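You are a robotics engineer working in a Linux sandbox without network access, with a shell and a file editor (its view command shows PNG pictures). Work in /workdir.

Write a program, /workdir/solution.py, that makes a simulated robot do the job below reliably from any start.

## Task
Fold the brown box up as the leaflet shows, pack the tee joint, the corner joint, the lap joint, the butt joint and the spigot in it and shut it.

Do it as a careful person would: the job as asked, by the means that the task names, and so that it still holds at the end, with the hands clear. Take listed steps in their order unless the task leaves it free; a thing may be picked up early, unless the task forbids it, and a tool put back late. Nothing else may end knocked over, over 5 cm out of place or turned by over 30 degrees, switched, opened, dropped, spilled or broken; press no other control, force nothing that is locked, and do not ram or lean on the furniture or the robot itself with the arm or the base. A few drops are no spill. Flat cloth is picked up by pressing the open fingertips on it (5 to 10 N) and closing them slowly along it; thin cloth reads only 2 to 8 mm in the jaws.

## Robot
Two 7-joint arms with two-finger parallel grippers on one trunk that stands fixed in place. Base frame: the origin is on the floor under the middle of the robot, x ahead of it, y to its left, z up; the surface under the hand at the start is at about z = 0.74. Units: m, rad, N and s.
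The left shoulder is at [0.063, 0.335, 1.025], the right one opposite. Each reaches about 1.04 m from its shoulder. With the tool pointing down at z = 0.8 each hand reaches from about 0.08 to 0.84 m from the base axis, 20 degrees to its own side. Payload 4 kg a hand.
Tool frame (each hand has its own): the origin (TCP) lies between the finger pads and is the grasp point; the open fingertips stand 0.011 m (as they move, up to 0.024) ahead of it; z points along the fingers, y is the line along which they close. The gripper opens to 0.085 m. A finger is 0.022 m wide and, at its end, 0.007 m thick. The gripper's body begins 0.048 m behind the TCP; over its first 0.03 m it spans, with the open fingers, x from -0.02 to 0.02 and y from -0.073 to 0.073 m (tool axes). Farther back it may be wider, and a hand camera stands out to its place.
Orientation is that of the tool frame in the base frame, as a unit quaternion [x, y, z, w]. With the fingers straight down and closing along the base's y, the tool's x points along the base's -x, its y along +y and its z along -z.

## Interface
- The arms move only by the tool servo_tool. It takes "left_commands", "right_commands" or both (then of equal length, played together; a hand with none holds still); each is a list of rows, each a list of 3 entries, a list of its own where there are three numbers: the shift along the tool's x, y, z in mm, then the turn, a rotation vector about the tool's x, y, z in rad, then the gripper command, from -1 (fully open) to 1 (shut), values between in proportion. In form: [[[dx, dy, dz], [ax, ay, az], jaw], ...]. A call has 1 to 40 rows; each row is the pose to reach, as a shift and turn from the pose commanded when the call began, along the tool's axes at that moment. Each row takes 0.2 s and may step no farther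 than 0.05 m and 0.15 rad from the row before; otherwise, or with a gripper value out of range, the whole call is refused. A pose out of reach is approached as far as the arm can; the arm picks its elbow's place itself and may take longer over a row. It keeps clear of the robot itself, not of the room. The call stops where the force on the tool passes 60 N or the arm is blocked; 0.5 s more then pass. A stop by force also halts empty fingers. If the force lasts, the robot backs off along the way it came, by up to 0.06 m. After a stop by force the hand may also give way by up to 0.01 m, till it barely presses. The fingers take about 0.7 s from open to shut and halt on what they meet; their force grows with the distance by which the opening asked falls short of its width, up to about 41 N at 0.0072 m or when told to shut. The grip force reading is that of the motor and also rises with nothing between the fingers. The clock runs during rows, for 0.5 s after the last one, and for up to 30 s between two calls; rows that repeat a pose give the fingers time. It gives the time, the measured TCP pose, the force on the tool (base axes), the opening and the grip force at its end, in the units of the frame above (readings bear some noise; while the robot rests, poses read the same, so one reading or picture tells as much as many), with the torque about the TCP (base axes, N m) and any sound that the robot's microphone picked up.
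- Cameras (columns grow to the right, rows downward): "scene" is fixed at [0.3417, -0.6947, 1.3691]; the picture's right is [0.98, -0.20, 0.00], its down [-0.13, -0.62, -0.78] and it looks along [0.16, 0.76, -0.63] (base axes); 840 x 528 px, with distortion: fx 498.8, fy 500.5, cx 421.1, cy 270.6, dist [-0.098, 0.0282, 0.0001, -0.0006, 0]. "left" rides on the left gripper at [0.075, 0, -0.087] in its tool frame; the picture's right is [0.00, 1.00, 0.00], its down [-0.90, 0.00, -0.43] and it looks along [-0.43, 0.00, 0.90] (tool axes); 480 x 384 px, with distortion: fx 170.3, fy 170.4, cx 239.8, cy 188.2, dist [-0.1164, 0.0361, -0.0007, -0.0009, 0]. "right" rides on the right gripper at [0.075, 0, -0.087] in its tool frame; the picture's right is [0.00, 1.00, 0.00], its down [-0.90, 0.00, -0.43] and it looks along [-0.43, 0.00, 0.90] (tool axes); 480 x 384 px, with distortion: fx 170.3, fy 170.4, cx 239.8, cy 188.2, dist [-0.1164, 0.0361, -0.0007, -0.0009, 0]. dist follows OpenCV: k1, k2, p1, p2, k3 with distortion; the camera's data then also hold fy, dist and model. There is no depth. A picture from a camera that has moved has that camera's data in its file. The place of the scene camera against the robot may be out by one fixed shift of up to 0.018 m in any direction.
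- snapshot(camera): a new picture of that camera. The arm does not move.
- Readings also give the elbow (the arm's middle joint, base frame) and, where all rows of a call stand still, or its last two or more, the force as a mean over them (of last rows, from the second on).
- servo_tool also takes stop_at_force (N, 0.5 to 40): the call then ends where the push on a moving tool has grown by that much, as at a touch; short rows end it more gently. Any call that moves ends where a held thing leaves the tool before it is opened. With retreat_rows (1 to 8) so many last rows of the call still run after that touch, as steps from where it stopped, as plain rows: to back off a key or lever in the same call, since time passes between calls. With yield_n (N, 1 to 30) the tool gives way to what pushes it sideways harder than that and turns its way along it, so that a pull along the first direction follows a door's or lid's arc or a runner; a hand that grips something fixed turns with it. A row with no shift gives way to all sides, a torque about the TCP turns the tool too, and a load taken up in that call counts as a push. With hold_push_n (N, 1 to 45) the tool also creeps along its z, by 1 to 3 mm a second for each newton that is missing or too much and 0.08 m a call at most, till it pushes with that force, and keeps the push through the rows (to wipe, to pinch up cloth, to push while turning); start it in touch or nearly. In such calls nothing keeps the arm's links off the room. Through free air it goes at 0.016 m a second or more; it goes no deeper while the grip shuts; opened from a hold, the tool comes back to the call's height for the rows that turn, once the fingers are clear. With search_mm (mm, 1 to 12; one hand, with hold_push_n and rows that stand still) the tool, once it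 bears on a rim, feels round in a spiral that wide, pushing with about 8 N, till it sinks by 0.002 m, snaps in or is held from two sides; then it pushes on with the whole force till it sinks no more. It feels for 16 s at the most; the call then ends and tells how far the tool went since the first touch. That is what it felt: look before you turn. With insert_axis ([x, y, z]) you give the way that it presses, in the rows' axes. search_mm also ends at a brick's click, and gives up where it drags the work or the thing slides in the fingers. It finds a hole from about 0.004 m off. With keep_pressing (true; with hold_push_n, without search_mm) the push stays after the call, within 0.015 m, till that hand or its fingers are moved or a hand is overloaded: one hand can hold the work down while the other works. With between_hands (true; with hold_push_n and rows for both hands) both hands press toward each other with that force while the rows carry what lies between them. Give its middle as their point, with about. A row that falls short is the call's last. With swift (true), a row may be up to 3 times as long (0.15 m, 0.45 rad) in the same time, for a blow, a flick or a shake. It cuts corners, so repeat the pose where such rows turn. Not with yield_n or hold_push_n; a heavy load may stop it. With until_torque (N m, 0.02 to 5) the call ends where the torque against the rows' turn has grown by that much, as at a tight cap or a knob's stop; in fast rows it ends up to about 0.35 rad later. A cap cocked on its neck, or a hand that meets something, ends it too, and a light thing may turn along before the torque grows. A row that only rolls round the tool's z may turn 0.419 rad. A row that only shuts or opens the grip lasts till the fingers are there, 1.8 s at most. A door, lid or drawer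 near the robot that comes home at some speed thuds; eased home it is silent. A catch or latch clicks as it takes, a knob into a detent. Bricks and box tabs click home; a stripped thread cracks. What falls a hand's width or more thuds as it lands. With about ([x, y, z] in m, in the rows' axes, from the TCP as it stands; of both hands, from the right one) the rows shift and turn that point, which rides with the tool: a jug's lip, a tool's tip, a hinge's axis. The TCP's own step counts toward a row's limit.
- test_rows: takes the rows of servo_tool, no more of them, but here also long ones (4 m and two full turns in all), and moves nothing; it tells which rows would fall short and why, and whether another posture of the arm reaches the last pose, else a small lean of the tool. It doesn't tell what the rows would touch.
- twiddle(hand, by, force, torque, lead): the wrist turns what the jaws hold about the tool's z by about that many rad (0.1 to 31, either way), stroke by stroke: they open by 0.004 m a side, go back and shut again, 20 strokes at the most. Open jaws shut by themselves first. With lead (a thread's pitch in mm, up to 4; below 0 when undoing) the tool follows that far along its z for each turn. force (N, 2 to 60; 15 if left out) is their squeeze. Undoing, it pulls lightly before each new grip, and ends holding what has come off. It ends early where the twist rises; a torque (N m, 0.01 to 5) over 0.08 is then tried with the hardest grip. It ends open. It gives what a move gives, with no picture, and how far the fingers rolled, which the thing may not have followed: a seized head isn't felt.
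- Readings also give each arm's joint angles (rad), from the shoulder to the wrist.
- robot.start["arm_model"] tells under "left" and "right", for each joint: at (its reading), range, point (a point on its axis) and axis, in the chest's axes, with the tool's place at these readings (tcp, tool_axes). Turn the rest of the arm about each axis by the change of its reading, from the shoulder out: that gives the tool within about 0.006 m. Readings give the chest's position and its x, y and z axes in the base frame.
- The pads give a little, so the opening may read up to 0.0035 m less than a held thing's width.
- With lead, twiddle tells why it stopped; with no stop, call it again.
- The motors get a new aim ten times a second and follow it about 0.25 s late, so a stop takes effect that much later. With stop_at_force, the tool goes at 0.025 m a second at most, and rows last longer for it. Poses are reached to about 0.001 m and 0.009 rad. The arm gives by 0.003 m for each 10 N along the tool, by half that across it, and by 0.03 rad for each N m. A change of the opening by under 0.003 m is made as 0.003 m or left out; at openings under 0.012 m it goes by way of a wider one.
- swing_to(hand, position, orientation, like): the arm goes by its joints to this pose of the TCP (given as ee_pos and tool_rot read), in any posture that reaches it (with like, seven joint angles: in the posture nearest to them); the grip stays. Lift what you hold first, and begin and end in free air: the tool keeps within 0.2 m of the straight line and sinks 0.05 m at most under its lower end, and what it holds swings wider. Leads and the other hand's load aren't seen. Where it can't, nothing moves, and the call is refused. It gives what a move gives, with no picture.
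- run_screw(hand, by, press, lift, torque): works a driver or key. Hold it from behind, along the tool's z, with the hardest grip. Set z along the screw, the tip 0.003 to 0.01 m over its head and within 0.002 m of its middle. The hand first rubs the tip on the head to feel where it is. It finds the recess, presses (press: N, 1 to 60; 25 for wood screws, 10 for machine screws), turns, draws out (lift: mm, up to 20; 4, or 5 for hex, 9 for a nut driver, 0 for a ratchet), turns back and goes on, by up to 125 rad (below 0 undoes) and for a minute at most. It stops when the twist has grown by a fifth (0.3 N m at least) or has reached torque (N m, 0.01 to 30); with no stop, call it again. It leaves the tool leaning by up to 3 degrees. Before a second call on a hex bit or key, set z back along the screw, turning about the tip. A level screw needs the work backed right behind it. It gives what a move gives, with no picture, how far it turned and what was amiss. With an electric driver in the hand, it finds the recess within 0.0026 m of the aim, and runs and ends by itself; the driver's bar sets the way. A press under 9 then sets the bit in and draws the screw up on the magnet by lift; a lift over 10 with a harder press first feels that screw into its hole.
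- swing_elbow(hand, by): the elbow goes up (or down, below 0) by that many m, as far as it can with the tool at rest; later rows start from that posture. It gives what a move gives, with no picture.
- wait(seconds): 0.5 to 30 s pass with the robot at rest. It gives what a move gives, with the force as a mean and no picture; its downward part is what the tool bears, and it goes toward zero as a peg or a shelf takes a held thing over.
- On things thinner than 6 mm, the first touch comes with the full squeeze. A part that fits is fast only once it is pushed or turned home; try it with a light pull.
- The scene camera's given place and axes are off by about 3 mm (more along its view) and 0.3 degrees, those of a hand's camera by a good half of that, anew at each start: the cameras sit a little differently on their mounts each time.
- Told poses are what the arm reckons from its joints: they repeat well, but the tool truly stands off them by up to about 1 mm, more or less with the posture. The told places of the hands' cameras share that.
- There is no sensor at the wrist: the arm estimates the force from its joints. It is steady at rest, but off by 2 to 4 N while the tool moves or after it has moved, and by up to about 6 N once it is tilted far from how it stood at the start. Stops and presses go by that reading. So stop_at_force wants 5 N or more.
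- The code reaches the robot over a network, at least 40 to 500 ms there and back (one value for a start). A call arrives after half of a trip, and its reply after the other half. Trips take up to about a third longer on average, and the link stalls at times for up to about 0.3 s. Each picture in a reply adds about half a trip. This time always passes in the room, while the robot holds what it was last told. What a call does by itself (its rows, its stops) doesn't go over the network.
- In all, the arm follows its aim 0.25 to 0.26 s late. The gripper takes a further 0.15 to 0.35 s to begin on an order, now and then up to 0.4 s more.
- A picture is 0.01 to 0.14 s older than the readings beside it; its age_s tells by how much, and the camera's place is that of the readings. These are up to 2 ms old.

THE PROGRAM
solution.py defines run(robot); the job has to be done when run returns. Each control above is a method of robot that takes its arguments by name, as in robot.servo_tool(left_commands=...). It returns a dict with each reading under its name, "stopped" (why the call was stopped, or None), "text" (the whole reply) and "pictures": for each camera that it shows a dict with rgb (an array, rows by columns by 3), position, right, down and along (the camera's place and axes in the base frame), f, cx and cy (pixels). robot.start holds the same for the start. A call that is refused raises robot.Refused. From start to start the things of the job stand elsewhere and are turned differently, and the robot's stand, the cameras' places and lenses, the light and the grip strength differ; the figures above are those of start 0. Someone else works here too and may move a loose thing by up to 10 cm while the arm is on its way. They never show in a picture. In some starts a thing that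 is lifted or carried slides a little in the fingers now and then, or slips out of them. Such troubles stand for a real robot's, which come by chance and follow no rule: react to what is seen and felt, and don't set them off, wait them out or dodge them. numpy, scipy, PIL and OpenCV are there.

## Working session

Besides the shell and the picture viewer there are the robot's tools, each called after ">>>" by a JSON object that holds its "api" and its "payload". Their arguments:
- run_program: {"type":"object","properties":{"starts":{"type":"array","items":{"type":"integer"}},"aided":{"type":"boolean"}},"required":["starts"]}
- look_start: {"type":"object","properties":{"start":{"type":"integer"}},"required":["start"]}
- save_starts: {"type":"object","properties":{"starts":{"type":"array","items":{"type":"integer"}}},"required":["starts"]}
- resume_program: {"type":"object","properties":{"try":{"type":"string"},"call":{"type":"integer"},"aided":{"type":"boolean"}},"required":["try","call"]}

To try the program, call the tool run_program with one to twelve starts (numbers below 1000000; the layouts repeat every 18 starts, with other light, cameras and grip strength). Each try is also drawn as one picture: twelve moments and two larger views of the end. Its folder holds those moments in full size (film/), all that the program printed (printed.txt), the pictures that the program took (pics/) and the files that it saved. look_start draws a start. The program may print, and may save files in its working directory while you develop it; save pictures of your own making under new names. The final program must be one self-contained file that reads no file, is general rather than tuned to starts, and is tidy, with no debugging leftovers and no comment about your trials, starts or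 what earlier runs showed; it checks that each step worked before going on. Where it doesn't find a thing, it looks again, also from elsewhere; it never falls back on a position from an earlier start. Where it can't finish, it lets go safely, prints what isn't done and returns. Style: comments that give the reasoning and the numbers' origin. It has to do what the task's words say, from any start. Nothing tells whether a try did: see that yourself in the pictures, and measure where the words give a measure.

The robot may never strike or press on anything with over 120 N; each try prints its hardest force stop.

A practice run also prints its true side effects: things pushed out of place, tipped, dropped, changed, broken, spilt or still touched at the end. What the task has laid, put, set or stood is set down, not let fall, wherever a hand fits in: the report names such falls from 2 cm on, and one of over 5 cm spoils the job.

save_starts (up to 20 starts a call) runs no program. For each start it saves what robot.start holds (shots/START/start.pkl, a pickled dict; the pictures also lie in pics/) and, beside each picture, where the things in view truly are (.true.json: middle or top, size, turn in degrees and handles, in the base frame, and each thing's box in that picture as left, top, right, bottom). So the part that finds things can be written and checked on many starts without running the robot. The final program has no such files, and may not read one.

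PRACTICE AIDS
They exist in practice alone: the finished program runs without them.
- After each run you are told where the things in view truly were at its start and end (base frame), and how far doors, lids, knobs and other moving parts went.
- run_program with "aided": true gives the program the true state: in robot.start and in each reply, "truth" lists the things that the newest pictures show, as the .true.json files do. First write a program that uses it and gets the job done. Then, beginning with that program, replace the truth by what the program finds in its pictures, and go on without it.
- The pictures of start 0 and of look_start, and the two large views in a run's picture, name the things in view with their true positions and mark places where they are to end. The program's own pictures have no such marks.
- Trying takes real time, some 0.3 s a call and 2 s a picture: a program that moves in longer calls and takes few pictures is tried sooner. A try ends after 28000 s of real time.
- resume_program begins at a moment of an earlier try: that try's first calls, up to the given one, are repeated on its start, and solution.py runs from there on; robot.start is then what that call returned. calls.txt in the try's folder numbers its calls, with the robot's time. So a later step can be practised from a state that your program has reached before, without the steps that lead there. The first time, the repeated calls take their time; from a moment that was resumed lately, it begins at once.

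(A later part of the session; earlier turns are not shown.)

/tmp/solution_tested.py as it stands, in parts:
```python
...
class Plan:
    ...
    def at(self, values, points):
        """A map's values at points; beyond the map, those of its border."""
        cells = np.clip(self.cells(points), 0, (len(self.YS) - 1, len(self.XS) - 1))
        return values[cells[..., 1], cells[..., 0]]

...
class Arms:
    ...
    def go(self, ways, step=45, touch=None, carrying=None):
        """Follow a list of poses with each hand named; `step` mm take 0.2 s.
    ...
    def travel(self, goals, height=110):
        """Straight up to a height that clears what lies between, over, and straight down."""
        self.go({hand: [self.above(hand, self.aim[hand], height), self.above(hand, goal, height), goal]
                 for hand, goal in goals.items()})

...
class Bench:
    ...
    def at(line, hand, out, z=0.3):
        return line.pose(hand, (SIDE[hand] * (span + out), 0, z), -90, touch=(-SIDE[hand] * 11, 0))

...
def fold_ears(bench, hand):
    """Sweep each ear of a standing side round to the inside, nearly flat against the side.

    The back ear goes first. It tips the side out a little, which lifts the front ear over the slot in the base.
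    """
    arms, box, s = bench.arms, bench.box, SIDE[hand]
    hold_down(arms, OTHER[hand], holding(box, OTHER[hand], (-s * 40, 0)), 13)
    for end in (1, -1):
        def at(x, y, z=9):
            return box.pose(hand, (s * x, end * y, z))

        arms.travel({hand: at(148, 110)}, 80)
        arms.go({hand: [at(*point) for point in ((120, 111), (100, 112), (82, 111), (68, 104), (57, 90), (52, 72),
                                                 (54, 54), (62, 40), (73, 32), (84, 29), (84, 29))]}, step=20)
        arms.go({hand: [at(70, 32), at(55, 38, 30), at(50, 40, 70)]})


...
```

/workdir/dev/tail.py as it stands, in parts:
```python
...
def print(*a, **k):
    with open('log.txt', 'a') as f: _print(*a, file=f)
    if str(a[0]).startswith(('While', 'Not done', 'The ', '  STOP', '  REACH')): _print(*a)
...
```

```bash
cd /workdir && ls runs/095_start326/pics runs/095_start326/film | tr '\n' ' '; python3 - <<'E'
import cv2,glob,numpy as np
f=sorted(glob.glob('/workdir/runs/095_start326/pics/*.png'))[-3:]
print(f)
ims=[cv2.imread(x) for x in f]
out=[]
for x,im in zip(f,ims):
    if 'scene' in x: im=im[130:330,300:600]; 
    out.append(cv2.resize(im,None,fx=480/im.shape[0],fy=480/im.shape[0],interpolation=cv2.INTER_CUBIC))
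cv2.imwrite('/tmp/a.png',np.hstack(out))
E
```

```text
runs/095_start326/film: 00_0s.png 01_11s.png 02_31s.png 03_48s.png 04_71s.png 05_93s.png 06_112s.png 07_131s.png 08_161s.png 09_192s.png 10_228s.png 11_238s.png  runs/095_start326/pics: 128_left.json 128_left.png 129_right.json 129_right.png 130_scene.json 130_scene.png ['/workdir/runs/095_start326/pics/128_left.png', '/workdir/runs/095_start326/pics/129_right.png', '/workdir/runs/095_start326/pics/130_scene.png']
```

View /tmp/a.png

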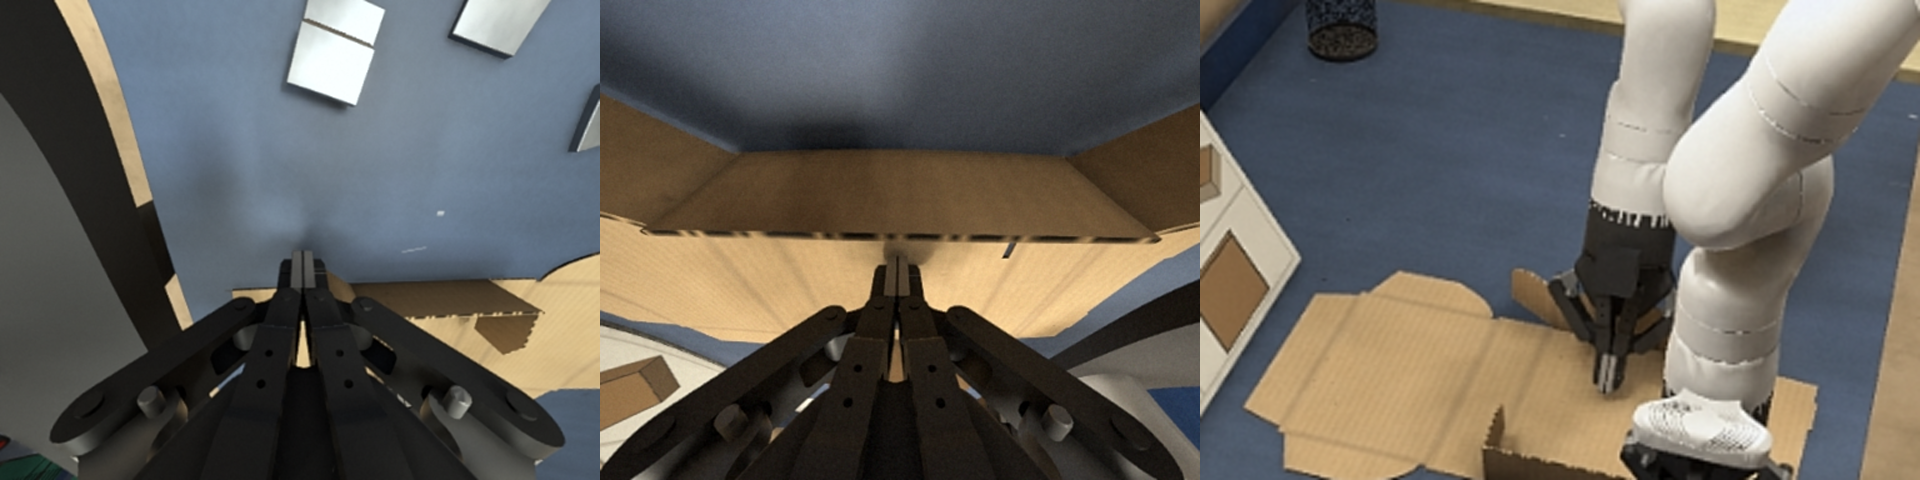

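```bash
cd /workdir && cp /tmp/solution_tested.py dev/solution_094.txt && python3 - <<'E'
p='/workdir/src/d_folding.py'
s=open(p).read()
old="""        arms.travel({hand: at(148, 110)}, 80)
        arms.go({hand: [at(*point) for point in ((120, 111), (100, 112), (82, 111), (68, 104), (57, 90), (52, 72),
                                                 (54, 54), (62, 40), (73, 32), (84, 29), (84, 29))]}, step=20)
"""
new="""        # The tip of a splayed ear stands out to 150 mm, and a sample, 20 high, may lie from 168 on.
        # So the finger, 22 wide, comes down beyond the one and moves in above the other.
        arms.travel({hand: at(170, 110, 26)}, 80)
        sweep = ((148, 110, 26), (148, 110), (120, 111), (100, 112), (82, 111), (68, 104), (57, 90), (52, 72),
                 (54, 54), (62, 40), (73, 32), (84, 29), (84, 29))
        arms.go({hand: [at(*point) for point in sweep]}, step=20)
"""
assert s.count(old)==1
open(p,'w').write(s.replace(old,new))
E
python3 dev/build.py final && diff solution.py /tmp/solution_tested.py; awk 'length>120' solution.py | wc -l
```

```text
963,968c963,965
<         # The tip of a splayed ear stands out to 150 mm, and a sample, 20 high, may lie from 168 on.
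<         # So the finger, 22 wide, comes down beyond the one and moves in above the other.
<         arms.travel({hand: at(170, 110, 26)}, 80)
<         sweep = ((148, 110, 26), (148, 110), (120, 111), (100, 112), (82, 111), (68, 104), (57, 90), (52, 72),
<                  (54, 54), (62, 40), (73, 32), (84, 29), (84, 29))
<         arms.go({hand: [at(*point) for point in sweep]}, step=20)
---
>         arms.travel({hand: at(148, 110)}, 80)
>         arms.go({hand: [at(*point) for point in ((120, 111), (100, 112), (82, 111), (68, 104), (57, 90), (52, 72),
>                                                  (54, 54), (62, 40), (73, 32), (84, 29), (84, 29))]}, step=20)
0
```

>>> {"api": "run_program", "payload": {"starts": [344,343,345,346,347,348,349,350,351,352,353,354]}}

```text
start 344: the program ran to its end; ended at 888 s after 354 calls; force stops 0; side effects: none; picture: runs/096_start344/film.png
truly, at the start (base frame, m): brown box middle [0.386, 0.041, 0.741], turned -94.0 degrees; tee joint middle [0.656, 0.288, 0.75], turned -60.0 degrees; brown box inside top [0.387, 0.041, 0.743], turned -94.0 degrees; corner joint middle [0.447, 0.286, 0.75], turned -15.0 degrees; lap joint middle [0.371, 0.241, 0.748], turned 162.0 degrees; butt joint middle [0.419, -0.331, 0.747], turned -32.0 degrees; spigot middle [0.338, -0.24, 0.75], turned 102.0 degrees; brown box right lid wing middle [0.566, -0.088, 0.741], turned to 0.0 degrees (shut 90.0, open 0.0); brown box right back ear middle [0.471, -0.091, 0.741], turned to 0.0 degrees (shut 90.0, open 0.0); brown box right side middle [0.376, -0.084, 0.741], turned to 0.0 degrees (shut 90.0, open 0.0); brown box lid middle [0.572, 0.027, 0.741], turned to -0.0 degrees (shut 90.0, open 0.0); brown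 box back wall middle [0.481, 0.034, 0.741], turned to -0.0 degrees (shut 90.0, open 0.0); brown box lid flap middle [0.657, 0.02, 0.741], turned to 0.0 degrees (shut 90.0, open 0.0); brown box left back ear middle [0.49, 0.159, 0.741], turned to 0.0 degrees (shut 90.0, open 0.0); brown box left side middle [0.395, 0.167, 0.741], turned to 0.0 degrees (shut 90.0, open 0.0); brown box right front ear middle [0.279, -0.076, 0.741], turned to -0.0 degrees (shut 90.0, open 0.0)
truly, at the end (base frame, m): brown box left lid wing middle [0.396, 0.036, 0.768], turned to 95.2 degrees (shut 90.0, open 0.0); brown box left side middle [0.391, 0.041, 0.766], turned to 91.4 degrees (shut 90.0, open 0.0); brown box right side middle [0.392, -0.161, 0.766], turned to 91.4 degrees (shut 90.0, open 0.0); brown box lid middle [0.399, -0.06, 0.787], turned to 94.9 degrees (shut 90.0, open 0.0); brown box wall top middle [0.323, -0.06, 0.79], turned to 87.6 degrees (shut 90.0, open 0.0); brown box back wall middle [0.464, -0.059, 0.766], turned to 87.5 degrees (shut 90.0, open 0.0); brown box inner wall middle [0.326, -0.06, 0.766], turned to 92.9 degrees (shut 90.0, open 0.0); brown box lid flap middle [0.331, -0.06, 0.764], turned to 83.2 degrees (shut 90.0, open 0.0); brown box front wall middle [0.32, -0.06, 0.766], turned to 89.5 degrees (shut 90.0, open 0.0)
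truly, parts that move: brown box right lid wing turns from 90 (shut) to 0 (open) degrees: 0 at the start, 0 to 158.9 on the way, 94.4 at the end; brown box right back ear turns from 90 (shut) to 0 (open) degrees: 0 at the start, -58.9 to 172 on the way, 89.5 at the end; brown box right side turns from 90 (shut) to 0 (open) degrees: 0 at the start, 0 to 154.7 on the way, 91.4 at the end; brown box lid turns from 90 (shut) to 0 (open) degrees: -0 at the start, -0.4 to 94.9 on the way, 94.9 at the end; brown box back wall turns from 90 (shut) to 0 (open) degrees: -0 at the start, -0.3 to 90.5 on the way, 87.5 at the end; brown box lid flap turns from 90 (shut) to 0 (open) degrees: 0 at the start, 0 to 110.3 on the way, 83.2 at the end; brown box left back ear turns from 90 (shut) to 0 (open) degrees: 0 at the start, -62 to 172 on the way, 89.5 at the end; brown box left side turns from 90 (shut) to 0 (open) degrees: 0 at the start, 0 to 155.6 on the way, 91.4 at the end
While packing the butt joint: the sample has slipped out
While packing: the butt joint is not to be seen in the box

start 343: the program ran to its end; ended at 857 s after 366 calls; force stops 0; side effects: none; picture: runs/096_start343/film.png
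truly, at the start (base frame, m): brown box middle [0.611, 0.029, 0.741], turned 55.0 degrees; tee joint middle [0.507, 0.435, 0.75], turned 61.0 degrees; brown box inside top [0.61, 0.03, 0.743], turned 55.0 degrees; corner joint middle [0.697, 0.216, 0.75], turned 87.0 degrees; lap joint middle [0.495, 0.316, 0.748], turned 30.0 degrees; butt joint middle [0.416, -0.203, 0.747], turned 18.0 degrees; spigot middle [0.483, -0.177, 0.75], turned -3.0 degrees; brown box right lid wing middle [0.521, 0.231, 0.741], turned to 0.0 degrees (shut 90.0, open 0.0); brown box right back ear middle [0.604, 0.187, 0.741], turned to 0.0 degrees (shut 90.0, open 0.0); brown box lid middle [0.458, 0.135, 0.741], turned to 0.0 degrees (shut 90.0, open 0.0); brown box lid flap middle [0.387, 0.184, 0.741], turned to 0.0 degrees (shut 90.0, open 0.0); brown box back wall middle [0.532, 0.084, 0.741], turned to -0.0 degrees (shut 90.0, open 0.0); brown box right side middle [0.683, 0.133, 0.741], turned to 0.0 degrees (shut 90.0, open 0.0); brown box left side middle [0.54, -0.074, 0.741], turned to 0.0 degrees (shut 90.0, open 0.0); brown box left back ear middle [0.462, -0.02, 0.741], turned to 0.0 degrees (shut 90.0, open 0.0); brown box left lid wing middle [0.39, 0.042, 0.741], turned to 0.0 degrees (shut 90.0, open 0.0)
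truly, at the end (base frame, m): brown box left lid wing middle [0.429, 0.034, 0.768], turned to 94.5 degrees (shut 90.0, open 0.0); brown box right lid wing middle [0.426, -0.157, 0.768], turned to 94.7 degrees (shut 90.0, open 0.0); brown box left side middle [0.424, 0.04, 0.766], turned to 91.4 degrees (shut 90.0, open 0.0); brown box right side middle [0.421, -0.162, 0.766], turned to 91.4 degrees (shut 90.0, open 0.0); brown box lid middle [0.429, -0.061, 0.786], turned to 95.0 degrees (shut 90.0, open 0.0); brown box wall top middle [0.354, -0.06, 0.79], turned to 87.1 degrees (shut 90.0, open 0.0); brown box inner wall middle [0.357, -0.06, 0.766], turned to 93.4 degrees (shut 90.0, open 0.0); brown box back wall middle [0.495, -0.062, 0.766], turned to 87.6 degrees (shut 90.0, open 0.0); brown box front wall middle [0.351, -0.06, 0.766], turned to 89.5 degrees (shut 90.0, open 0.0)
truly, parts that move: brown box right lid wing turns from 90 (shut) to 0 (open) degrees: 0 at the start, 0 to 159.4 on the way, 94.7 at the end; brown box right back ear turns from 90 (shut) to 0 (open) degrees: 0 at the start, -62.5 to 171.8 on the way, 89.5 at the end; brown box lid turns from 90 (shut) to 0 (open) degrees: 0 at the start, -0.5 to 95 on the way, 95 at the end; brown box lid flap turns from 90 (shut) to 0 (open) degrees: 0 at the start, 0 to 110.8 on the way, 83.1 at the end; brown box back wall turns from 90 (shut) to 0 (open) degrees: -0 at the start, -0.2 to 90.5 on the way, 87.6 at the end; brown box right side turns from 90 (shut) to 0 (open) degrees: 0 at the start, -0.1 to 155.8 on the way, 91.4 at the end; brown box left side turns from 90 (shut) to 0 (open) degrees: 0 at the start, -0.1 to 156.9 on the way, 91.4 at the end; brown box left back ear turns from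 90 (shut) to 0 (open) degrees: 0 at the start, -66.1 to 171.9 on the way, 89.5 at the end

start 345: the program ran to its end; ended at 831 s after 337 calls; force stops 0; side effects: none; picture: runs/096_start345/film.png
truly, at the start (base frame, m): brown box middle [0.551, -0.068, 0.741], turned -139.0 degrees; tee joint middle [0.514, 0.185, 0.75], turned -69.0 degrees; brown box inside top [0.552, -0.07, 0.743], turned -139.0 degrees; corner joint middle [0.562, 0.365, 0.75], turned 178.0 degrees; lap joint middle [0.64, 0.183, 0.748], turned -103.0 degrees; butt joint middle [0.491, -0.397, 0.747], turned 158.0 degrees; spigot middle [0.46, -0.313, 0.75], turned 127.0 degrees; brown box right side middle [0.456, -0.15, 0.741], turned to 0.0 degrees (shut 90.0, open 0.0); brown box right back ear middle [0.518, -0.222, 0.741], turned to 0.0 degrees (shut 90.0, open 0.0); brown box right front ear middle [0.393, -0.076, 0.741], turned to -0.0 degrees (shut 90.0, open 0.0); brown box left front ear middle [0.583, 0.087, 0.741], turned to -0.0 degrees (shut 90.0, open 0.0); brown box inner wall middle [0.453, 0.045, 0.741], turned to -0.0 degrees (shut 90.0, open 0.0); brown box wall top middle [0.471, 0.025, 0.741], turned to -0.0 degrees (shut 90.0, open 0.0); brown box back wall middle [0.614, -0.141, 0.741], turned to -0.0 degrees (shut 90.0, open 0.0); brown box front wall middle [0.489, 0.004, 0.741], turned to -0.0 degrees (shut 90.0, open 0.0); brown box right lid wing middle [0.587, -0.287, 0.741], turned to 0.0 degrees (shut 90.0, open 0.0)
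truly, at the end (base frame, m): brown box left lid wing middle [0.471, 0.034, 0.768], turned to 92.9 degrees (shut 90.0, open 0.0); brown box right side middle [0.466, -0.163, 0.766], turned to 91.4 degrees (shut 90.0, open 0.0); brown box left side middle [0.466, 0.039, 0.766], turned to 91.4 degrees (shut 90.0, open 0.0); brown box lid middle [0.473, -0.062, 0.786], turned to 95.0 degrees (shut 90.0, open 0.0); brown box wall top middle [0.397, -0.062, 0.79], turned to 86.3 degrees (shut 90.0, open 0.0); brown box inner wall middle [0.401, -0.062, 0.766], turned to 94.2 degrees (shut 90.0, open 0.0); brown box back wall middle [0.539, -0.062, 0.766], turned to 87.5 degrees (shut 90.0, open 0.0); brown box lid flap middle [0.405, -0.062, 0.764], turned to 83.0 degrees (shut 90.0, open 0.0); brown box front wall middle [0.394, -0.062, 0.766], turned to 89.5 degrees (shut 90.0, open 0.0)
truly, parts that move: brown box right side turns from 90 (shut) to 0 (open) degrees: 0 at the start, -0.1 to 154.4 on the way, 91.4 at the end; brown box right back ear turns from 90 (shut) to 0 (open) degrees: 0 at the start, -57.8 to 172 on the way, 89.5 at the end; brown box right front ear turns from 90 (shut) to 0 (open) degrees: -0 at the start, -57.8 to 172 on the way, 89.6 at the end; brown box left front ear turns from 90 (shut) to 0 (open) degrees: -0 at the start, -57.3 to 172 on the way, 89.6 at the end; brown box inner wall turns from 90 (shut) to 0 (open) degrees: -0 at the start, -1.7 to 134 on the way, 94.2 at the end; brown box wall top turns from 90 (shut) to 0 (open) degrees: -0 at the start, -0.7 to 95.2 on the way, 86.3 at the end; brown box back wall turns from 90 (shut) to 0 (open) degrees: -0 at the start, -0.2 to 90.5 on the way, 87.5 at the end; brown box front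 wall turns from 90 (shut) to 0 (open) degrees: -0 at the start, -0.6 to 90.8 on the way, 89.5 at the end

start 346: the program ran to its end; ended at 810 s after 317 calls; force stops 0; side effects: none; picture: runs/096_start346/film.png
truly, at the start (base frame, m): brown box middle [0.473, -0.056, 0.741], turned -43.0 degrees; tee joint middle [0.463, 0.261, 0.75], turned -4.0 degrees; brown box inside top [0.474, -0.055, 0.743], turned -43.0 degrees; corner joint middle [0.411, 0.389, 0.75], turned -45.0 degrees; lap joint middle [0.398, 0.186, 0.748], turned -84.0 degrees; butt joint middle [0.609, -0.284, 0.747], turned -99.0 degrees; spigot middle [0.396, -0.297, 0.75], turned 45.0 degrees; brown box right front ear middle [0.499, -0.213, 0.741], turned to -0.0 degrees (shut 90.0, open 0.0); brown box left lid wing middle [0.517, 0.161, 0.741], turned to 0.0 degrees (shut 90.0, open 0.0); brown box right side middle [0.565, -0.142, 0.741], turned to 0.0 degrees (shut 90.0, open 0.0); brown box left back ear middle [0.445, 0.099, 0.741], turned to 0.0 degrees (shut 90.0, open 0.0); brown box wall top middle [0.389, -0.147, 0.741], turned to -0.0 degrees (shut 90.0, open 0.0); brown box front wall middle [0.408, -0.127, 0.741], turned to -0.0 degrees (shut 90.0, open 0.0); brown box inner wall middle [0.371, -0.166, 0.741], turned to -0.0 degrees (shut 90.0, open 0.0); brown box lid flap middle [0.657, 0.144, 0.741], turned to 0.0 degrees (shut 90.0, open 0.0); brown box lid middle [0.599, 0.08, 0.741], turned to 0.0 degrees (shut 90.0, open 0.0)
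truly, at the end (base frame, m): brown box left side middle [0.393, 0.04, 0.766], turned to 91.5 degrees (shut 90.0, open 0.0); brown box right side middle [0.393, -0.161, 0.766], turned to 91.5 degrees (shut 90.0, open 0.0); brown box lid middle [0.4, -0.061, 0.787], turned to 94.8 degrees (shut 90.0, open 0.0); brown box wall top middle [0.325, -0.061, 0.79], turned to 87.2 degrees (shut 90.0, open 0.0); brown box inner wall middle [0.328, -0.061, 0.766], turned to 93.3 degrees (shut 90.0, open 0.0); brown box lid flap middle [0.332, -0.061, 0.764], turned to 83.3 degrees (shut 90.0, open 0.0); brown box back wall middle [0.466, -0.06, 0.766], turned to 87.5 degrees (shut 90.0, open 0.0); brown box front wall middle [0.321, -0.061, 0.766], turned to 89.5 degrees (shut 90.0, open 0.0)
truly, parts that move: brown box right front ear turns from 90 (shut) to 0 (open) degrees: -0 at the start, -66.8 to 172 on the way, 89.6 at the end; brown box left lid wing turns from 90 (shut) to 0 (open) degrees: 0 at the start, 0 to 159.7 on the way, 94.9 at the end; brown box right side turns from 90 (shut) to 0 (open) degrees: 0 at the start, -0.2 to 157.1 on the way, 91.5 at the end; brown box left back ear turns from 90 (shut) to 0 (open) degrees: 0 at the start, -68 to 172 on the way, 89.5 at the end; brown box wall top turns from 90 (shut) to 0 (open) degrees: -0 at the start, -0.6 to 95.3 on the way, 87.2 at the end; brown box front wall turns from 90 (shut) to 0 (open) degrees: -0 at the start, -0.4 to 90.7 on the way, 89.5 at the end; brown box inner wall turns from 90 (shut) to 0 (open) degrees: -0 at the start, -0.5 to 134.7 on the way, 93.3 at the end; brown box lid flap turns from 90 (shut) to 0 (open) degrees: 0 at the start, 0 to 111.2 on the way, 83.3 at the end

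start 347: the program ran to its end; ended at 818 s after 352 calls; force stops 0; side effects: none; picture: runs/096_start347/film.png
truly, at the start (base frame, m): brown box middle [0.494, -0.084, 0.741], turned -95.0 degrees; tee joint middle [0.483, 0.125, 0.75], turned -62.0 degrees; brown box inside top [0.496, -0.084, 0.743], turned -95.0 degrees; corner joint middle [0.379, 0.106, 0.75], turned -17.0 degrees; lap joint middle [0.58, 0.348, 0.748], turned 3.0 degrees; butt joint middle [0.395, -0.307, 0.747], turned -33.0 degrees; spigot middle [0.644, -0.4, 0.75], turned -117.0 degrees; brown box right side middle [0.483, -0.209, 0.741], turned to 0.0 degrees (shut 90.0, open 0.0); brown box left side middle [0.506, 0.041, 0.741], turned to 0.0 degrees (shut 90.0, open 0.0); brown box right back ear middle [0.578, -0.218, 0.741], turned to 0.0 degrees (shut 90.0, open 0.0); brown box left back ear middle [0.6, 0.032, 0.741], turned to 0.0 degrees (shut 90.0, open 0.0); brown box left front ear middle [0.409, 0.05, 0.741], turned to -0.0 degrees (shut 90.0, open 0.0); brown box right front ear middle [0.386, -0.2, 0.741], turned to -0.0 degrees (shut 90.0, open 0.0); brown box back wall middle [0.59, -0.093, 0.741], turned to -0.0 degrees (shut 90.0, open 0.0); brown box front wall middle [0.399, -0.075, 0.741], turned to -0.0 degrees (shut 90.0, open 0.0); brown box right lid wing middle [0.672, -0.216, 0.741], turned to 0.0 degrees (shut 90.0, open 0.0)
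truly, at the end (base frame, m): brown box right lid wing middle [0.399, -0.156, 0.769], turned to 93.9 degrees (shut 90.0, open 0.0); brown box left lid wing middle [0.399, 0.035, 0.769], turned to 94.7 degrees (shut 90.0, open 0.0); brown box right side middle [0.394, -0.161, 0.766], turned to 91.4 degrees (shut 90.0, open 0.0); brown box left side middle [0.394, 0.04, 0.766], turned to 91.4 degrees (shut 90.0, open 0.0); brown box lid middle [0.401, -0.061, 0.787], turned to 94.7 degrees (shut 90.0, open 0.0); brown box wall top middle [0.326, -0.06, 0.79], turned to 87.6 degrees (shut 90.0, open 0.0); brown box lid flap middle [0.334, -0.06, 0.765], turned to 83.4 degrees (shut 90.0, open 0.0); brown box inner wall middle [0.329, -0.06, 0.766], turned to 92.9 degrees (shut 90.0, open 0.0); brown box back wall middle [0.467, -0.061, 0.766], turned to 87.5 degrees (shut 90.0, open 0.0); brown box front wall middle [0.323, -0.06, 0.766], turned to 89.5 degrees (shut 90.0, open 0.0)
truly, parts that move: brown box right side turns from 90 (shut) to 0 (open) degrees: 0 at the start, 0 to 155.7 on the way, 91.4 at the end; brown box left side turns from 90 (shut) to 0 (open) degrees: 0 at the start, 0 to 156.5 on the way, 91.4 at the end; brown box right back ear turns from 90 (shut) to 0 (open) degrees: 0 at the start, -62.2 to 172 on the way, 89.5 at the end; brown box left back ear turns from 90 (shut) to 0 (open) degrees: 0 at the start, -64.7 to 172 on the way, 89.5 at the end; brown box left front ear turns from 90 (shut) to 0 (open) degrees: -0 at the start, -64.8 to 172 on the way, 89.6 at the end; brown box right front ear turns from 90 (shut) to 0 (open) degrees: -0 at the start, -62.3 to 172 on the way, 89.6 at the end; brown box back wall turns from 90 (shut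) to 0 (open) degrees: -0 at the start, -0.4 to 90.5 on the way, 87.5 at the end; brown box front wall turns from 90 (shut) to 0 (open) degrees: -0 at the start, -0.3 to 90.8 on the way, 89.5 at the end
While making room: the sample has slipped out

start 348: the program ran to its end; ended at 860 s after 328 calls; force stops 0; side effects: none; picture: runs/096_start348/film.png
truly, at the start (base frame, m): brown box middle [0.401, -0.042, 0.741], turned -76.0 degrees; tee joint middle [0.351, 0.233, 0.75], turned -83.0 degrees; brown box inside top [0.403, -0.042, 0.743], turned -76.0 degrees; corner joint middle [0.262, 0.181, 0.75], turned -115.0 degrees; lap joint middle [0.478, 0.251, 0.748], turned -7.0 degrees; butt joint middle [0.336, -0.331, 0.747], turned -54.0 degrees; spigot middle [0.455, -0.247, 0.75], turned -162.0 degrees; brown box left lid wing middle [0.557, 0.116, 0.741], turned to 0.0 degrees (shut 90.0, open 0.0); brown box left back ear middle [0.463, 0.103, 0.741], turned to 0.0 degrees (shut 90.0, open 0.0); brown box right side middle [0.432, -0.164, 0.741], turned to 0.0 degrees (shut 90.0, open 0.0); brown box left side middle [0.371, 0.08, 0.741], turned to 0.0 degrees (shut 90.0, open 0.0); brown box right back ear middle [0.524, -0.141, 0.741], turned to 0.0 degrees (shut 90.0, open 0.0); brown box right front ear middle [0.337, -0.187, 0.741], turned to -0.0 degrees (shut 90.0, open 0.0); brown box lid middle [0.582, 0.003, 0.741], turned to -0.0 degrees (shut 90.0, open 0.0); brown box back wall middle [0.494, -0.019, 0.741], turned to -0.0 degrees (shut 90.0, open 0.0); brown box front wall middle [0.308, -0.065, 0.741], turned to -0.0 degrees (shut 90.0, open 0.0)
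truly, at the end (base frame, m): brown box right lid wing middle [0.398, -0.157, 0.768], turned to 94.3 degrees (shut 90.0, open 0.0); brown box right side middle [0.393, -0.162, 0.766], turned to 91.4 degrees (shut 90.0, open 0.0); brown box left side middle [0.389, 0.04, 0.766], turned to 91.4 degrees (shut 90.0, open 0.0); brown box lid middle [0.398, -0.061, 0.787], turned to 94.9 degrees (shut 90.0, open 0.0); brown box wall top middle [0.323, -0.062, 0.79], turned to 87.6 degrees (shut 90.0, open 0.0); brown box inner wall middle [0.326, -0.062, 0.766], turned to 93.0 degrees (shut 90.0, open 0.0); brown box lid flap middle [0.33, -0.062, 0.764], turned to 83.2 degrees (shut 90.0, open 0.0); brown box back wall middle [0.464, -0.06, 0.766], turned to 87.5 degrees (shut 90.0, open 0.0); brown box front wall middle [0.319, -0.062, 0.766], turned to 89.5 degrees (shut 90.0, open 0.0); leaflet middle [0.8, -0.039, 0.873], turned -85.0 degrees
truly, parts that move: brown box left lid wing turns from 90 (shut) to 0 (open) degrees: 0 at the start, 0 to 159.2 on the way, 94.7 at the end; brown box left back ear turns from 90 (shut) to 0 (open) degrees: 0 at the start, -65.6 to 172 on the way, 89.5 at the end; brown box right side turns from 90 (shut) to 0 (open) degrees: 0 at the start, -0.1 to 157.1 on the way, 91.4 at the end; brown box left side turns from 90 (shut) to 0 (open) degrees: 0 at the start, -0.1 to 156.8 on the way, 91.4 at the end; brown box right back ear turns from 90 (shut) to 0 (open) degrees: 0 at the start, -66.7 to 172 on the way, 89.5 at the end; brown box right front ear turns from 90 (shut) to 0 (open) degrees: -0 at the start, -66.8 to 172 on the way, 89.6 at the end; brown box lid turns from 90 (shut) to 0 (open) degrees: -0 at the start, -0.3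 to 94.9 on the way, 94.9 at the end; brown box back wall turns from 90 (shut) to 0 (open) degrees: -0 at the start, -0.3 to 90.5 on the way, 87.5 at the end

start 349: the program ran to its end; ended at 893 s after 346 calls; force stops 0; side effects: none; picture: runs/096_start349/film.png
truly, at the start (base frame, m): brown box middle [0.562, -0.051, 0.741], turned 76.0 degrees; tee joint middle [0.687, 0.142, 0.75], turned 90.0 degrees; brown box inside top [0.56, -0.051, 0.743], turned 76.0 degrees; corner joint middle [0.577, 0.23, 0.75], turned -91.0 degrees; lap joint middle [0.727, 0.284, 0.748], turned -115.0 degrees; butt joint middle [0.575, -0.298, 0.747], turned 91.0 degrees; spigot middle [0.704, -0.315, 0.75], turned -10.0 degrees; brown box right back ear middle [0.5, 0.094, 0.741], turned to 0.0 degrees (shut 90.0, open 0.0); brown box right lid wing middle [0.406, 0.106, 0.741], turned to 0.0 degrees (shut 90.0, open 0.0); brown box right side middle [0.592, 0.071, 0.741], turned to -0.0 degrees (shut 90.0, open 0.0); brown box left back ear middle [0.439, -0.15, 0.741], turned to 0.0 degrees (shut 90.0, open 0.0); brown box left lid wing middle [0.351, -0.117, 0.741], turned to 0.0 degrees (shut 90.0, open 0.0); brown box left side middle [0.532, -0.173, 0.741], turned to 0.0 degrees (shut 90.0, open 0.0); brown box back wall middle [0.469, -0.028, 0.741], turned to -0.0 degrees (shut 90.0, open 0.0); brown box right front ear middle [0.687, 0.047, 0.741], turned to -0.0 degrees (shut 90.0, open 0.0); brown box lid middle [0.381, -0.006, 0.741], turned to -0.0 degrees (shut 90.0, open 0.0)
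truly, at the end (base frame, m): brown box middle [0.469, -0.063, 0.741], turned -90.0 degrees; brown box right lid wing middle [0.473, -0.159, 0.768], turned to 92.6 degrees (shut 90.0, open 0.0); brown box right side middle [0.468, -0.163, 0.766], turned to 91.5 degrees (shut 90.0, open 0.0); brown box left side middle [0.47, 0.038, 0.766], turned to 91.5 degrees (shut 90.0, open 0.0); brown box lid middle [0.476, -0.063, 0.787], turned to 94.9 degrees (shut 90.0, open 0.0); brown box wall top middle [0.401, -0.062, 0.79], turned to 86.1 degrees (shut 90.0, open 0.0); brown box back wall middle [0.542, -0.063, 0.766], turned to 87.5 degrees (shut 90.0, open 0.0); brown box inner wall middle [0.404, -0.062, 0.766], turned to 94.4 degrees (shut 90.0, open 0.0); brown box lid flap middle [0.408, -0.062, 0.764], turned to 83.2 degrees (shut 90.0, open 0.0); brown box front wall middle [0.397, -0.062, 0.766], turned to 89.5 degrees (shut 90.0, open 0.0)
truly, parts that move: brown box right back ear turns from 90 (shut) to 0 (open) degrees: 0 at the start, -59.6 to 172 on the way, 89.5 at the end; brown box right lid wing turns from 90 (shut) to 0 (open) degrees: 0 at the start, 0 to 155.9 on the way, 92.6 at the end; brown box right side turns from 90 (shut) to 0 (open) degrees: -0 at the start, -0.1 to 154.9 on the way, 91.5 at the end; brown box left back ear turns from 90 (shut) to 0 (open) degrees: 0 at the start, -62.8 to 171.5 on the way, 89.5 at the end; brown box left lid wing turns from 90 (shut) to 0 (open) degrees: 0 at the start, 0 to 157.7 on the way, 93.7 at the end; brown box left side turns from 90 (shut) to 0 (open) degrees: 0 at the start, -0.1 to 155.9 on the way, 91.5 at the end; brown box back wall turns from 90 (shut) to 0 (open) degrees: -0 at the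 start, -0.3 to 90.5 on the way, 87.5 at the end; brown box right front ear turns from 90 (shut) to 0 (open) degrees: -0 at the start, -59.6 to 172 on the way, 89.6 at the end

start 350: the program ran to its end; ended at 887 s after 363 calls; force stops 0; side effects: none; picture: runs/096_start350/film.png
truly, at the start (base frame, m): brown box middle [0.472, -0.032, 0.741], turned -119.0 degrees; tee joint middle [0.478, 0.214, 0.75], turned -78.0 degrees; brown box inside top [0.474, -0.033, 0.743], turned -119.0 degrees; corner joint middle [0.376, 0.202, 0.75], turned -99.0 degrees; lap joint middle [0.5, 0.308, 0.748], turned 108.0 degrees; butt joint middle [0.553, -0.269, 0.747], turned 73.0 degrees; spigot middle [0.436, -0.293, 0.75], turned -21.0 degrees; brown box right back ear middle [0.494, -0.188, 0.741], turned to 0.0 degrees (shut 90.0, open 0.0); brown box right lid wing middle [0.58, -0.226, 0.741], turned to 0.0 degrees (shut 90.0, open 0.0); brown box right side middle [0.411, -0.142, 0.741], turned to 0.0 degrees (shut 90.0, open 0.0); brown box back wall middle [0.556, -0.079, 0.741], turned to -0.0 degrees (shut 90.0, open 0.0); brown box lid middle [0.635, -0.124, 0.741], turned to 0.0 degrees (shut 90.0, open 0.0); brown box left front ear middle [0.449, 0.125, 0.741], turned to -0.0 degrees (shut 90.0, open 0.0); brown box left side middle [0.534, 0.077, 0.741], turned to 0.0 degrees (shut 90.0, open 0.0); brown box right front ear middle [0.326, -0.094, 0.741], turned to -0.0 degrees (shut 90.0, open 0.0); brown box lid flap middle [0.709, -0.166, 0.741], turned to 0.0 degrees (shut 90.0, open 0.0)
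truly, at the end (base frame, m): brown box right lid wing middle [0.399, -0.156, 0.768], turned to 94.1 degrees (shut 90.0, open 0.0); brown box left lid wing middle [0.399, 0.035, 0.768], turned to 93.3 degrees (shut 90.0, open 0.0); brown box right side middle [0.394, -0.162, 0.766], turned to 91.4 degrees (shut 90.0, open 0.0); brown box left side middle [0.394, 0.04, 0.766], turned to 91.4 degrees (shut 90.0, open 0.0); brown box lid middle [0.401, -0.061, 0.787], turned to 94.8 degrees (shut 90.0, open 0.0); brown box wall top middle [0.326, -0.061, 0.79], turned to 87.1 degrees (shut 90.0, open 0.0); brown box inner wall middle [0.329, -0.061, 0.766], turned to 93.4 degrees (shut 90.0, open 0.0); brown box lid flap middle [0.333, -0.061, 0.764], turned to 83.2 degrees (shut 90.0, open 0.0); brown box back wall middle [0.467, -0.061, 0.766], turned to 87.5 degrees (shut 90.0, open 0.0); brown box front wall middle [0.322, -0.061, 0.766], turned to 89.5 degrees (shut 90.0, open 0.0)
truly, parts that move: brown box right back ear turns from 90 (shut) to 0 (open) degrees: 0 at the start, -56.6 to 172 on the way, 89.5 at the end; brown box right lid wing turns from 90 (shut) to 0 (open) degrees: 0 at the start, -0.1 to 158.5 on the way, 94.1 at the end; brown box right side turns from 90 (shut) to 0 (open) degrees: 0 at the start, -0.1 to 154 on the way, 91.4 at the end; brown box back wall turns from 90 (shut) to 0 (open) degrees: -0 at the start, -0.3 to 90.5 on the way, 87.5 at the end; brown box lid turns from 90 (shut) to 0 (open) degrees: 0 at the start, -0.5 to 94.8 on the way, 94.8 at the end; brown box left front ear turns from 90 (shut) to 0 (open) degrees: -0 at the start, -59.6 to 170.9 on the way, 89.6 at the end; brown box left side turns from 90 (shut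) to 0 (open) degrees: 0 at the start, -0.2 to 154.9 on the way, 91.4 at the end; brown box right front ear turns from 90 (shut) to 0 (open) degrees: -0 at the start, -56.6 to 172 on the way, 89.6 at the end
While packing the butt joint: the sample has slipped out
While packing: the butt joint is not to be seen in the box

start 351: the program ran to its end; ended at 921 s after 374 calls; force stops 0; side effects: none; picture: runs/096_start351/film.png
truly, at the start (base frame, m): brown box middle [0.379, 0.058, 0.741], turned -81.0 degrees; tee joint middle [0.424, 0.241, 0.75], turned 169.0 degrees; brown box inside top [0.381, 0.058, 0.743], turned -81.0 degrees; corner joint middle [0.381, 0.438, 0.75], turned -117.0 degrees; lap joint middle [0.348, 0.322, 0.748], turned -30.0 degrees; butt joint middle [0.28, -0.177, 0.747], turned -64.0 degrees; spigot middle [0.539, -0.2, 0.75], turned -90.0 degrees; brown box left lid wing middle [0.549, 0.2, 0.741], turned to 0.0 degrees (shut 90.0, open 0.0); brown box right side middle [0.398, -0.066, 0.741], turned to 0.0 degrees (shut 90.0, open 0.0); brown box right front ear middle [0.302, -0.081, 0.741], turned to -0.0 degrees (shut 90.0, open 0.0); brown box left back ear middle [0.454, 0.196, 0.741], turned to 0.0 degrees (shut 90.0, open 0.0); brown box right back ear middle [0.493, -0.052, 0.741], turned to 0.0 degrees (shut 90.0, open 0.0); brown box front wall middle [0.285, 0.043, 0.741], turned to -0.0 degrees (shut 90.0, open 0.0); brown box wall top middle [0.258, 0.039, 0.741], turned to -0.0 degrees (shut 90.0, open 0.0); brown box back wall middle [0.474, 0.072, 0.741], turned to -0.0 degrees (shut 90.0, open 0.0); brown box inner wall middle [0.231, 0.035, 0.741], turned to -0.0 degrees (shut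 90.0, open 0.0)
truly, at the end (base frame, m): brown box right lid wing middle [0.396, -0.156, 0.768], turned to 94.4 degrees (shut 90.0, open 0.0); brown box left lid wing middle [0.395, 0.035, 0.768], turned to 94.6 degrees (shut 90.0, open 0.0); brown box right side middle [0.391, -0.162, 0.766], turned to 91.4 degrees (shut 90.0, open 0.0); brown box left side middle [0.39, 0.04, 0.766], turned to 91.4 degrees (shut 90.0, open 0.0); brown box lid middle [0.398, -0.061, 0.787], turned to 94.9 degrees (shut 90.0, open 0.0); brown box wall top middle [0.322, -0.061, 0.79], turned to 87.6 degrees (shut 90.0, open 0.0); brown box inner wall middle [0.325, -0.061, 0.766], turned to 93.0 degrees (shut 90.0, open 0.0); brown box lid flap middle [0.33, -0.061, 0.764], turned to 83.1 degrees (shut 90.0, open 0.0); brown box back wall middle [0.463, -0.06, 0.766], turned to 87.5 degrees (shut 90.0, open 0.0); brown box front wall middle [0.319, -0.061, 0.766], turned to 89.5 degrees (shut 90.0, open 0.0)
truly, parts that move: brown box left lid wing turns from 90 (shut) to 0 (open) degrees: 0 at the start, 0 to 159.1 on the way, 94.6 at the end; brown box right side turns from 90 (shut) to 0 (open) degrees: 0 at the start, -0.1 to 155.6 on the way, 91.4 at the end; brown box right front ear turns from 90 (shut) to 0 (open) degrees: -0 at the start, -62 to 172 on the way, 89.6 at the end; brown box left back ear turns from 90 (shut) to 0 (open) degrees: 0 at the start, -63.6 to 172 on the way, 89.5 at the end; brown box right back ear turns from 90 (shut) to 0 (open) degrees: 0 at the start, -62 to 171.8 on the way, 89.5 at the end; brown box front wall turns from 90 (shut) to 0 (open) degrees: -0 at the start, -0.3 to 90.7 on the way, 89.5 at the end; brown box wall top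 turns from 90 (shut) to 0 (open) degrees: -0 at the start, -0.5 to 95.2 on the way, 87.6 at the end; brown box back wall turns from 90 (shut) to 0 (open) degrees: -0 at the start, -0.2 to 90.5 on the way, 87.5 at the end
While packing the spigot: the sample has slipped out
While packing: the spigot is not to be seen in the box

start 352: the program ran to its end; ended at 855 s after 328 calls; force stops 0; side effects: none; picture: runs/096_start352/film.png
truly, at the start (base frame, m): brown box middle [0.384, -0.107, 0.741], turned -96.0 degrees; tee joint middle [0.404, 0.077, 0.75], turned 112.0 degrees; brown box inside top [0.385, -0.107, 0.743], turned -96.0 degrees; corner joint middle [0.583, 0.153, 0.75], turned 83.0 degrees; lap joint middle [0.4, 0.221, 0.748], turned 151.0 degrees; butt joint middle [0.316, -0.41, 0.747], turned 136.0 degrees; spigot middle [0.398, -0.387, 0.75], turned 132.0 degrees; brown box left back ear middle [0.491, 0.009, 0.741], turned to 0.0 degrees (shut 90.0, open 0.0); brown box right back ear middle [0.466, -0.241, 0.741], turned to 0.0 degrees (shut 90.0, open 0.0); brown box right lid wing middle [0.561, -0.24, 0.741], turned to 0.0 degrees (shut 90.0, open 0.0); brown box left lid wing middle [0.583, -0.011, 0.741], turned to 0.0 degrees (shut 90.0, open 0.0); brown box left side middle [0.396, 0.018, 0.741], turned to 0.0 degrees (shut 90.0, open 0.0); brown box right side middle [0.371, -0.232, 0.741], turned to 0.0 degrees (shut 90.0, open 0.0); brown box left front ear middle [0.299, 0.027, 0.741], turned to -0.0 degrees (shut 90.0, open 0.0); brown box lid middle [0.569, -0.125, 0.741], turned to -0.0 degrees (shut 90.0, open 0.0); brown box back wall middle [0.479, -0.116, 0.741], turned to -0.0 degrees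 (shut 90.0, open 0.0)
truly, at the end (base frame, m): brown box left lid wing middle [0.398, 0.035, 0.768], turned to 94.2 degrees (shut 90.0, open 0.0); brown box left side middle [0.393, 0.04, 0.766], turned to 91.3 degrees (shut 90.0, open 0.0); brown box right side middle [0.395, -0.162, 0.766], turned to 91.4 degrees (shut 90.0, open 0.0); brown box lid middle [0.401, -0.061, 0.787], turned to 94.9 degrees (shut 90.0, open 0.0); brown box wall top middle [0.325, -0.061, 0.79], turned to 87.4 degrees (shut 90.0, open 0.0); brown box inner wall middle [0.328, -0.061, 0.766], turned to 93.1 degrees (shut 90.0, open 0.0); brown box lid flap middle [0.333, -0.061, 0.764], turned to 83.2 degrees (shut 90.0, open 0.0); brown box back wall middle [0.466, -0.06, 0.766], turned to 87.5 degrees (shut 90.0, open 0.0); brown box front wall middle [0.322, -0.061, 0.766], turned to 89.5 degrees (shut 90.0, open 0.0)
truly, parts that move: brown box left back ear turns from 90 (shut) to 0 (open) degrees: 0 at the start, -58.1 to 172 on the way, 89.5 at the end; brown box right back ear turns from 90 (shut) to 0 (open) degrees: 0 at the start, -66.6 to 172 on the way, 89.5 at the end; brown box right lid wing turns from 90 (shut) to 0 (open) degrees: 0 at the start, 0 to 159.7 on the way, 95 at the end; brown box left lid wing turns from 90 (shut) to 0 (open) degrees: 0 at the start, 0 to 158.4 on the way, 94.2 at the end; brown box left side turns from 90 (shut) to 0 (open) degrees: 0 at the start, 0 to 154.5 on the way, 91.3 at the end; brown box right side turns from 90 (shut) to 0 (open) degrees: 0 at the start, -0.1 to 157.1 on the way, 91.4 at the end; brown box left front ear turns from 90 (shut) to 0 (open) degrees: -0 at the start, -58.1 to 172 on the way, 89.6 at the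 end; brown box lid turns from 90 (shut) to 0 (open) degrees: -0 at the start, -0.5 to 94.9 on the way, 94.9 at the end

start 353: the program ran to its end; ended at 860 s after 376 calls; force stops 0; side effects: none; picture: runs/096_start353/film.png
truly, at the start (base frame, m): brown box middle [0.48, -0.043, 0.741], turned -73.0 degrees; tee joint middle [0.552, 0.148, 0.75], turned -93.0 degrees; brown box inside top [0.482, -0.043, 0.743], turned -73.0 degrees; corner joint middle [0.422, 0.145, 0.75], turned -65.0 degrees; lap joint middle [0.499, 0.223, 0.748], turned 137.0 degrees; butt joint middle [0.389, -0.312, 0.747], turned 38.0 degrees; spigot middle [0.545, -0.395, 0.75], turned -70.0 degrees; brown box left side middle [0.444, 0.077, 0.741], turned to 0.0 degrees (shut 90.0, open 0.0); brown box left back ear middle [0.535, 0.105, 0.741], turned to 0.0 degrees (shut 90.0, open 0.0); brown box left front ear middle [0.351, 0.048, 0.741], turned to -0.0 degrees (shut 90.0, open 0.0); brown box right front ear middle [0.424, -0.192, 0.741], turned to -0.0 degrees (shut 90.0, open 0.0); brown box right side middle [0.517, -0.163, 0.741], turned to 0.0 degrees (shut 90.0, open 0.0); brown box back wall middle [0.572, -0.015, 0.741], turned to -0.0 degrees (shut 90.0, open 0.0); brown box left lid wing middle [0.628, 0.122, 0.741], turned to 0.0 degrees (shut 90.0, open 0.0); brown box right back ear middle [0.608, -0.135, 0.741], turned to 0.0 degrees (shut 90.0, open 0.0); brown box front wall middle [0.389, -0.071, 0.741], turned to -0.0 degrees (shut 90.0, open 0.0)
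truly, at the end (base frame, m): brown box left lid wing middle [0.427, 0.035, 0.768], turned to 93.8 degrees (shut 90.0, open 0.0); brown box right lid wing middle [0.426, -0.156, 0.768], turned to 94.4 degrees (shut 90.0, open 0.0); brown box left side middle [0.422, 0.04, 0.766], turned to 91.5 degrees (shut 90.0, open 0.0); brown box right side middle [0.421, -0.161, 0.766], turned to 91.4 degrees (shut 90.0, open 0.0); brown box lid middle [0.428, -0.061, 0.787], turned to 94.9 degrees (shut 90.0, open 0.0); brown box wall top middle [0.353, -0.06, 0.79], turned to 87.4 degrees (shut 90.0, open 0.0); brown box back wall middle [0.494, -0.061, 0.766], turned to 87.5 degrees (shut 90.0, open 0.0); brown box inner wall middle [0.356, -0.06, 0.766], turned to 93.1 degrees (shut 90.0, open 0.0); brown box lid flap middle [0.361, -0.06, 0.764], turned to 83.1 degrees (shut 90.0, open 0.0); brown box front wall middle [0.35, -0.06, 0.766], turned to 89.5 degrees (shut 90.0, open 0.0)
truly, parts that move: brown box left side turns from 90 (shut) to 0 (open) degrees: 0 at the start, -0.1 to 157.5 on the way, 91.5 at the end; brown box left back ear turns from 90 (shut) to 0 (open) degrees: 0 at the start, -68.1 to 172 on the way, 89.5 at the end; brown box left front ear turns from 90 (shut) to 0 (open) degrees: -0 at the start, -68.1 to 172 on the way, 89.6 at the end; brown box right front ear turns from 90 (shut) to 0 (open) degrees: -0 at the start, -60.2 to 172 on the way, 89.6 at the end; brown box right side turns from 90 (shut) to 0 (open) degrees: 0 at the start, -0.1 to 155.1 on the way, 91.4 at the end; brown box back wall turns from 90 (shut) to 0 (open) degrees: -0 at the start, -0.3 to 90.7 on the way, 87.5 at the end; brown box left lid wing turns from 90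 (shut) to 0 (open) degrees: 0 at the start, 0 to 158.1 on the way, 93.8 at the end; brown box right back ear turns from 90 (shut) to 0 (open) degrees: 0 at the start, -60.2 to 172 on the way, 89.5 at the end
While packing the corner joint: the sample has slipped out
While packing: the corner joint is not to be seen in the box

start 354: the program ran to its end; ended at 818 s after 356 calls; force stops 0; side effects: none; picture: runs/096_start354/film.png
truly, at the start (base frame, m): brown box middle [0.584, -0.164, 0.741], turned 94.0 degrees; tee joint middle [0.428, 0.05, 0.75], turned -94.0 degrees; brown box inside top [0.582, -0.164, 0.743], turned 94.0 degrees; corner joint middle [0.327, 0.104, 0.75], turned -39.0 degrees; lap joint middle [0.51, 0.18, 0.748], turned -10.0 degrees; butt joint middle [0.402, -0.387, 0.747], turned 21.0 degrees; spigot middle [0.577, -0.384, 0.75], turned -65.0 degrees; brown box left back ear middle [0.496, -0.295, 0.741], turned to 0.0 degrees (shut 90.0, open 0.0); brown box left lid wing middle [0.402, -0.29, 0.741], turned to 0.0 degrees (shut 90.0, open 0.0); brown box back wall middle [0.488, -0.17, 0.741], turned to -0.0 degrees (shut 90.0, open 0.0); brown box lid middle [0.398, -0.175, 0.741], turned to 0.0 degrees (shut 90.0, open 0.0); brown box left side middle [0.591, -0.289, 0.741], turned to 0.0 degrees (shut 90.0, open 0.0); brown box right back ear middle [0.481, -0.044, 0.741], turned to 0.0 degrees (shut 90.0, open 0.0); brown box right lid wing middle [0.387, -0.061, 0.741], turned to 0.0 degrees (shut 90.0, open 0.0); brown box right side middle [0.576, -0.038, 0.741], turned to 0.0 degrees (shut 90.0, open 0.0); brown box lid flap middle [0.312, -0.181, 0.741], turned to 0.0 degrees (shut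 90.0, open 0.0)
truly, at the end (base frame, m): brown box right lid wing middle [0.399, -0.155, 0.768], turned to 94.3 degrees (shut 90.0, open 0.0); brown box left lid wing middle [0.396, 0.036, 0.768], turned to 93.6 degrees (shut 90.0, open 0.0); brown box right side middle [0.394, -0.161, 0.766], turned to 91.4 degrees (shut 90.0, open 0.0); brown box left side middle [0.391, 0.041, 0.766], turned to 91.4 degrees (shut 90.0, open 0.0); brown box lid middle [0.399, -0.06, 0.787], turned to 94.9 degrees (shut 90.0, open 0.0); brown box wall top middle [0.324, -0.061, 0.79], turned to 86.9 degrees (shut 90.0, open 0.0); brown box inner wall middle [0.327, -0.061, 0.766], turned to 93.7 degrees (shut 90.0, open 0.0); brown box lid flap middle [0.332, -0.061, 0.764], turned to 83.2 degrees (shut 90.0, open 0.0); brown box back wall middle [0.465, -0.059, 0.766], turned to 87.5 degrees (shut 90.0, open 0.0); brown box front wall middle [0.321, -0.061, 0.766], turned to 89.5 degrees (shut 90.0, open 0.0)
truly, parts that move: brown box left back ear turns from 90 (shut) to 0 (open) degrees: 0 at the start, -63.8 to 171.3 on the way, 89.5 at the end; brown box left lid wing turns from 90 (shut) to 0 (open) degrees: 0 at the start, 0 to 157.7 on the way, 93.6 at the end; brown box back wall turns from 90 (shut) to 0 (open) degrees: -0 at the start, -0.3 to 90.5 on the way, 87.5 at the end; brown box lid turns from 90 (shut) to 0 (open) degrees: 0 at the start, -0.3 to 94.9 on the way, 94.9 at the end; brown box left side turns from 90 (shut) to 0 (open) degrees: 0 at the start, -0.1 to 156.2 on the way, 91.4 at the end; brown box right back ear turns from 90 (shut) to 0 (open) degrees: 0 at the start, -64 to 172 on the way, 89.5 at the end; brown box right lid wing turns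 from 90 (shut) to 0 (open) degrees: 0 at the start, 0 to 158.9 on the way, 94.3 at the end; brown box right side turns from 90 (shut) to 0 (open) degrees: 0 at the start, -0.1 to 156.3 on the way, 91.4 at the end
```

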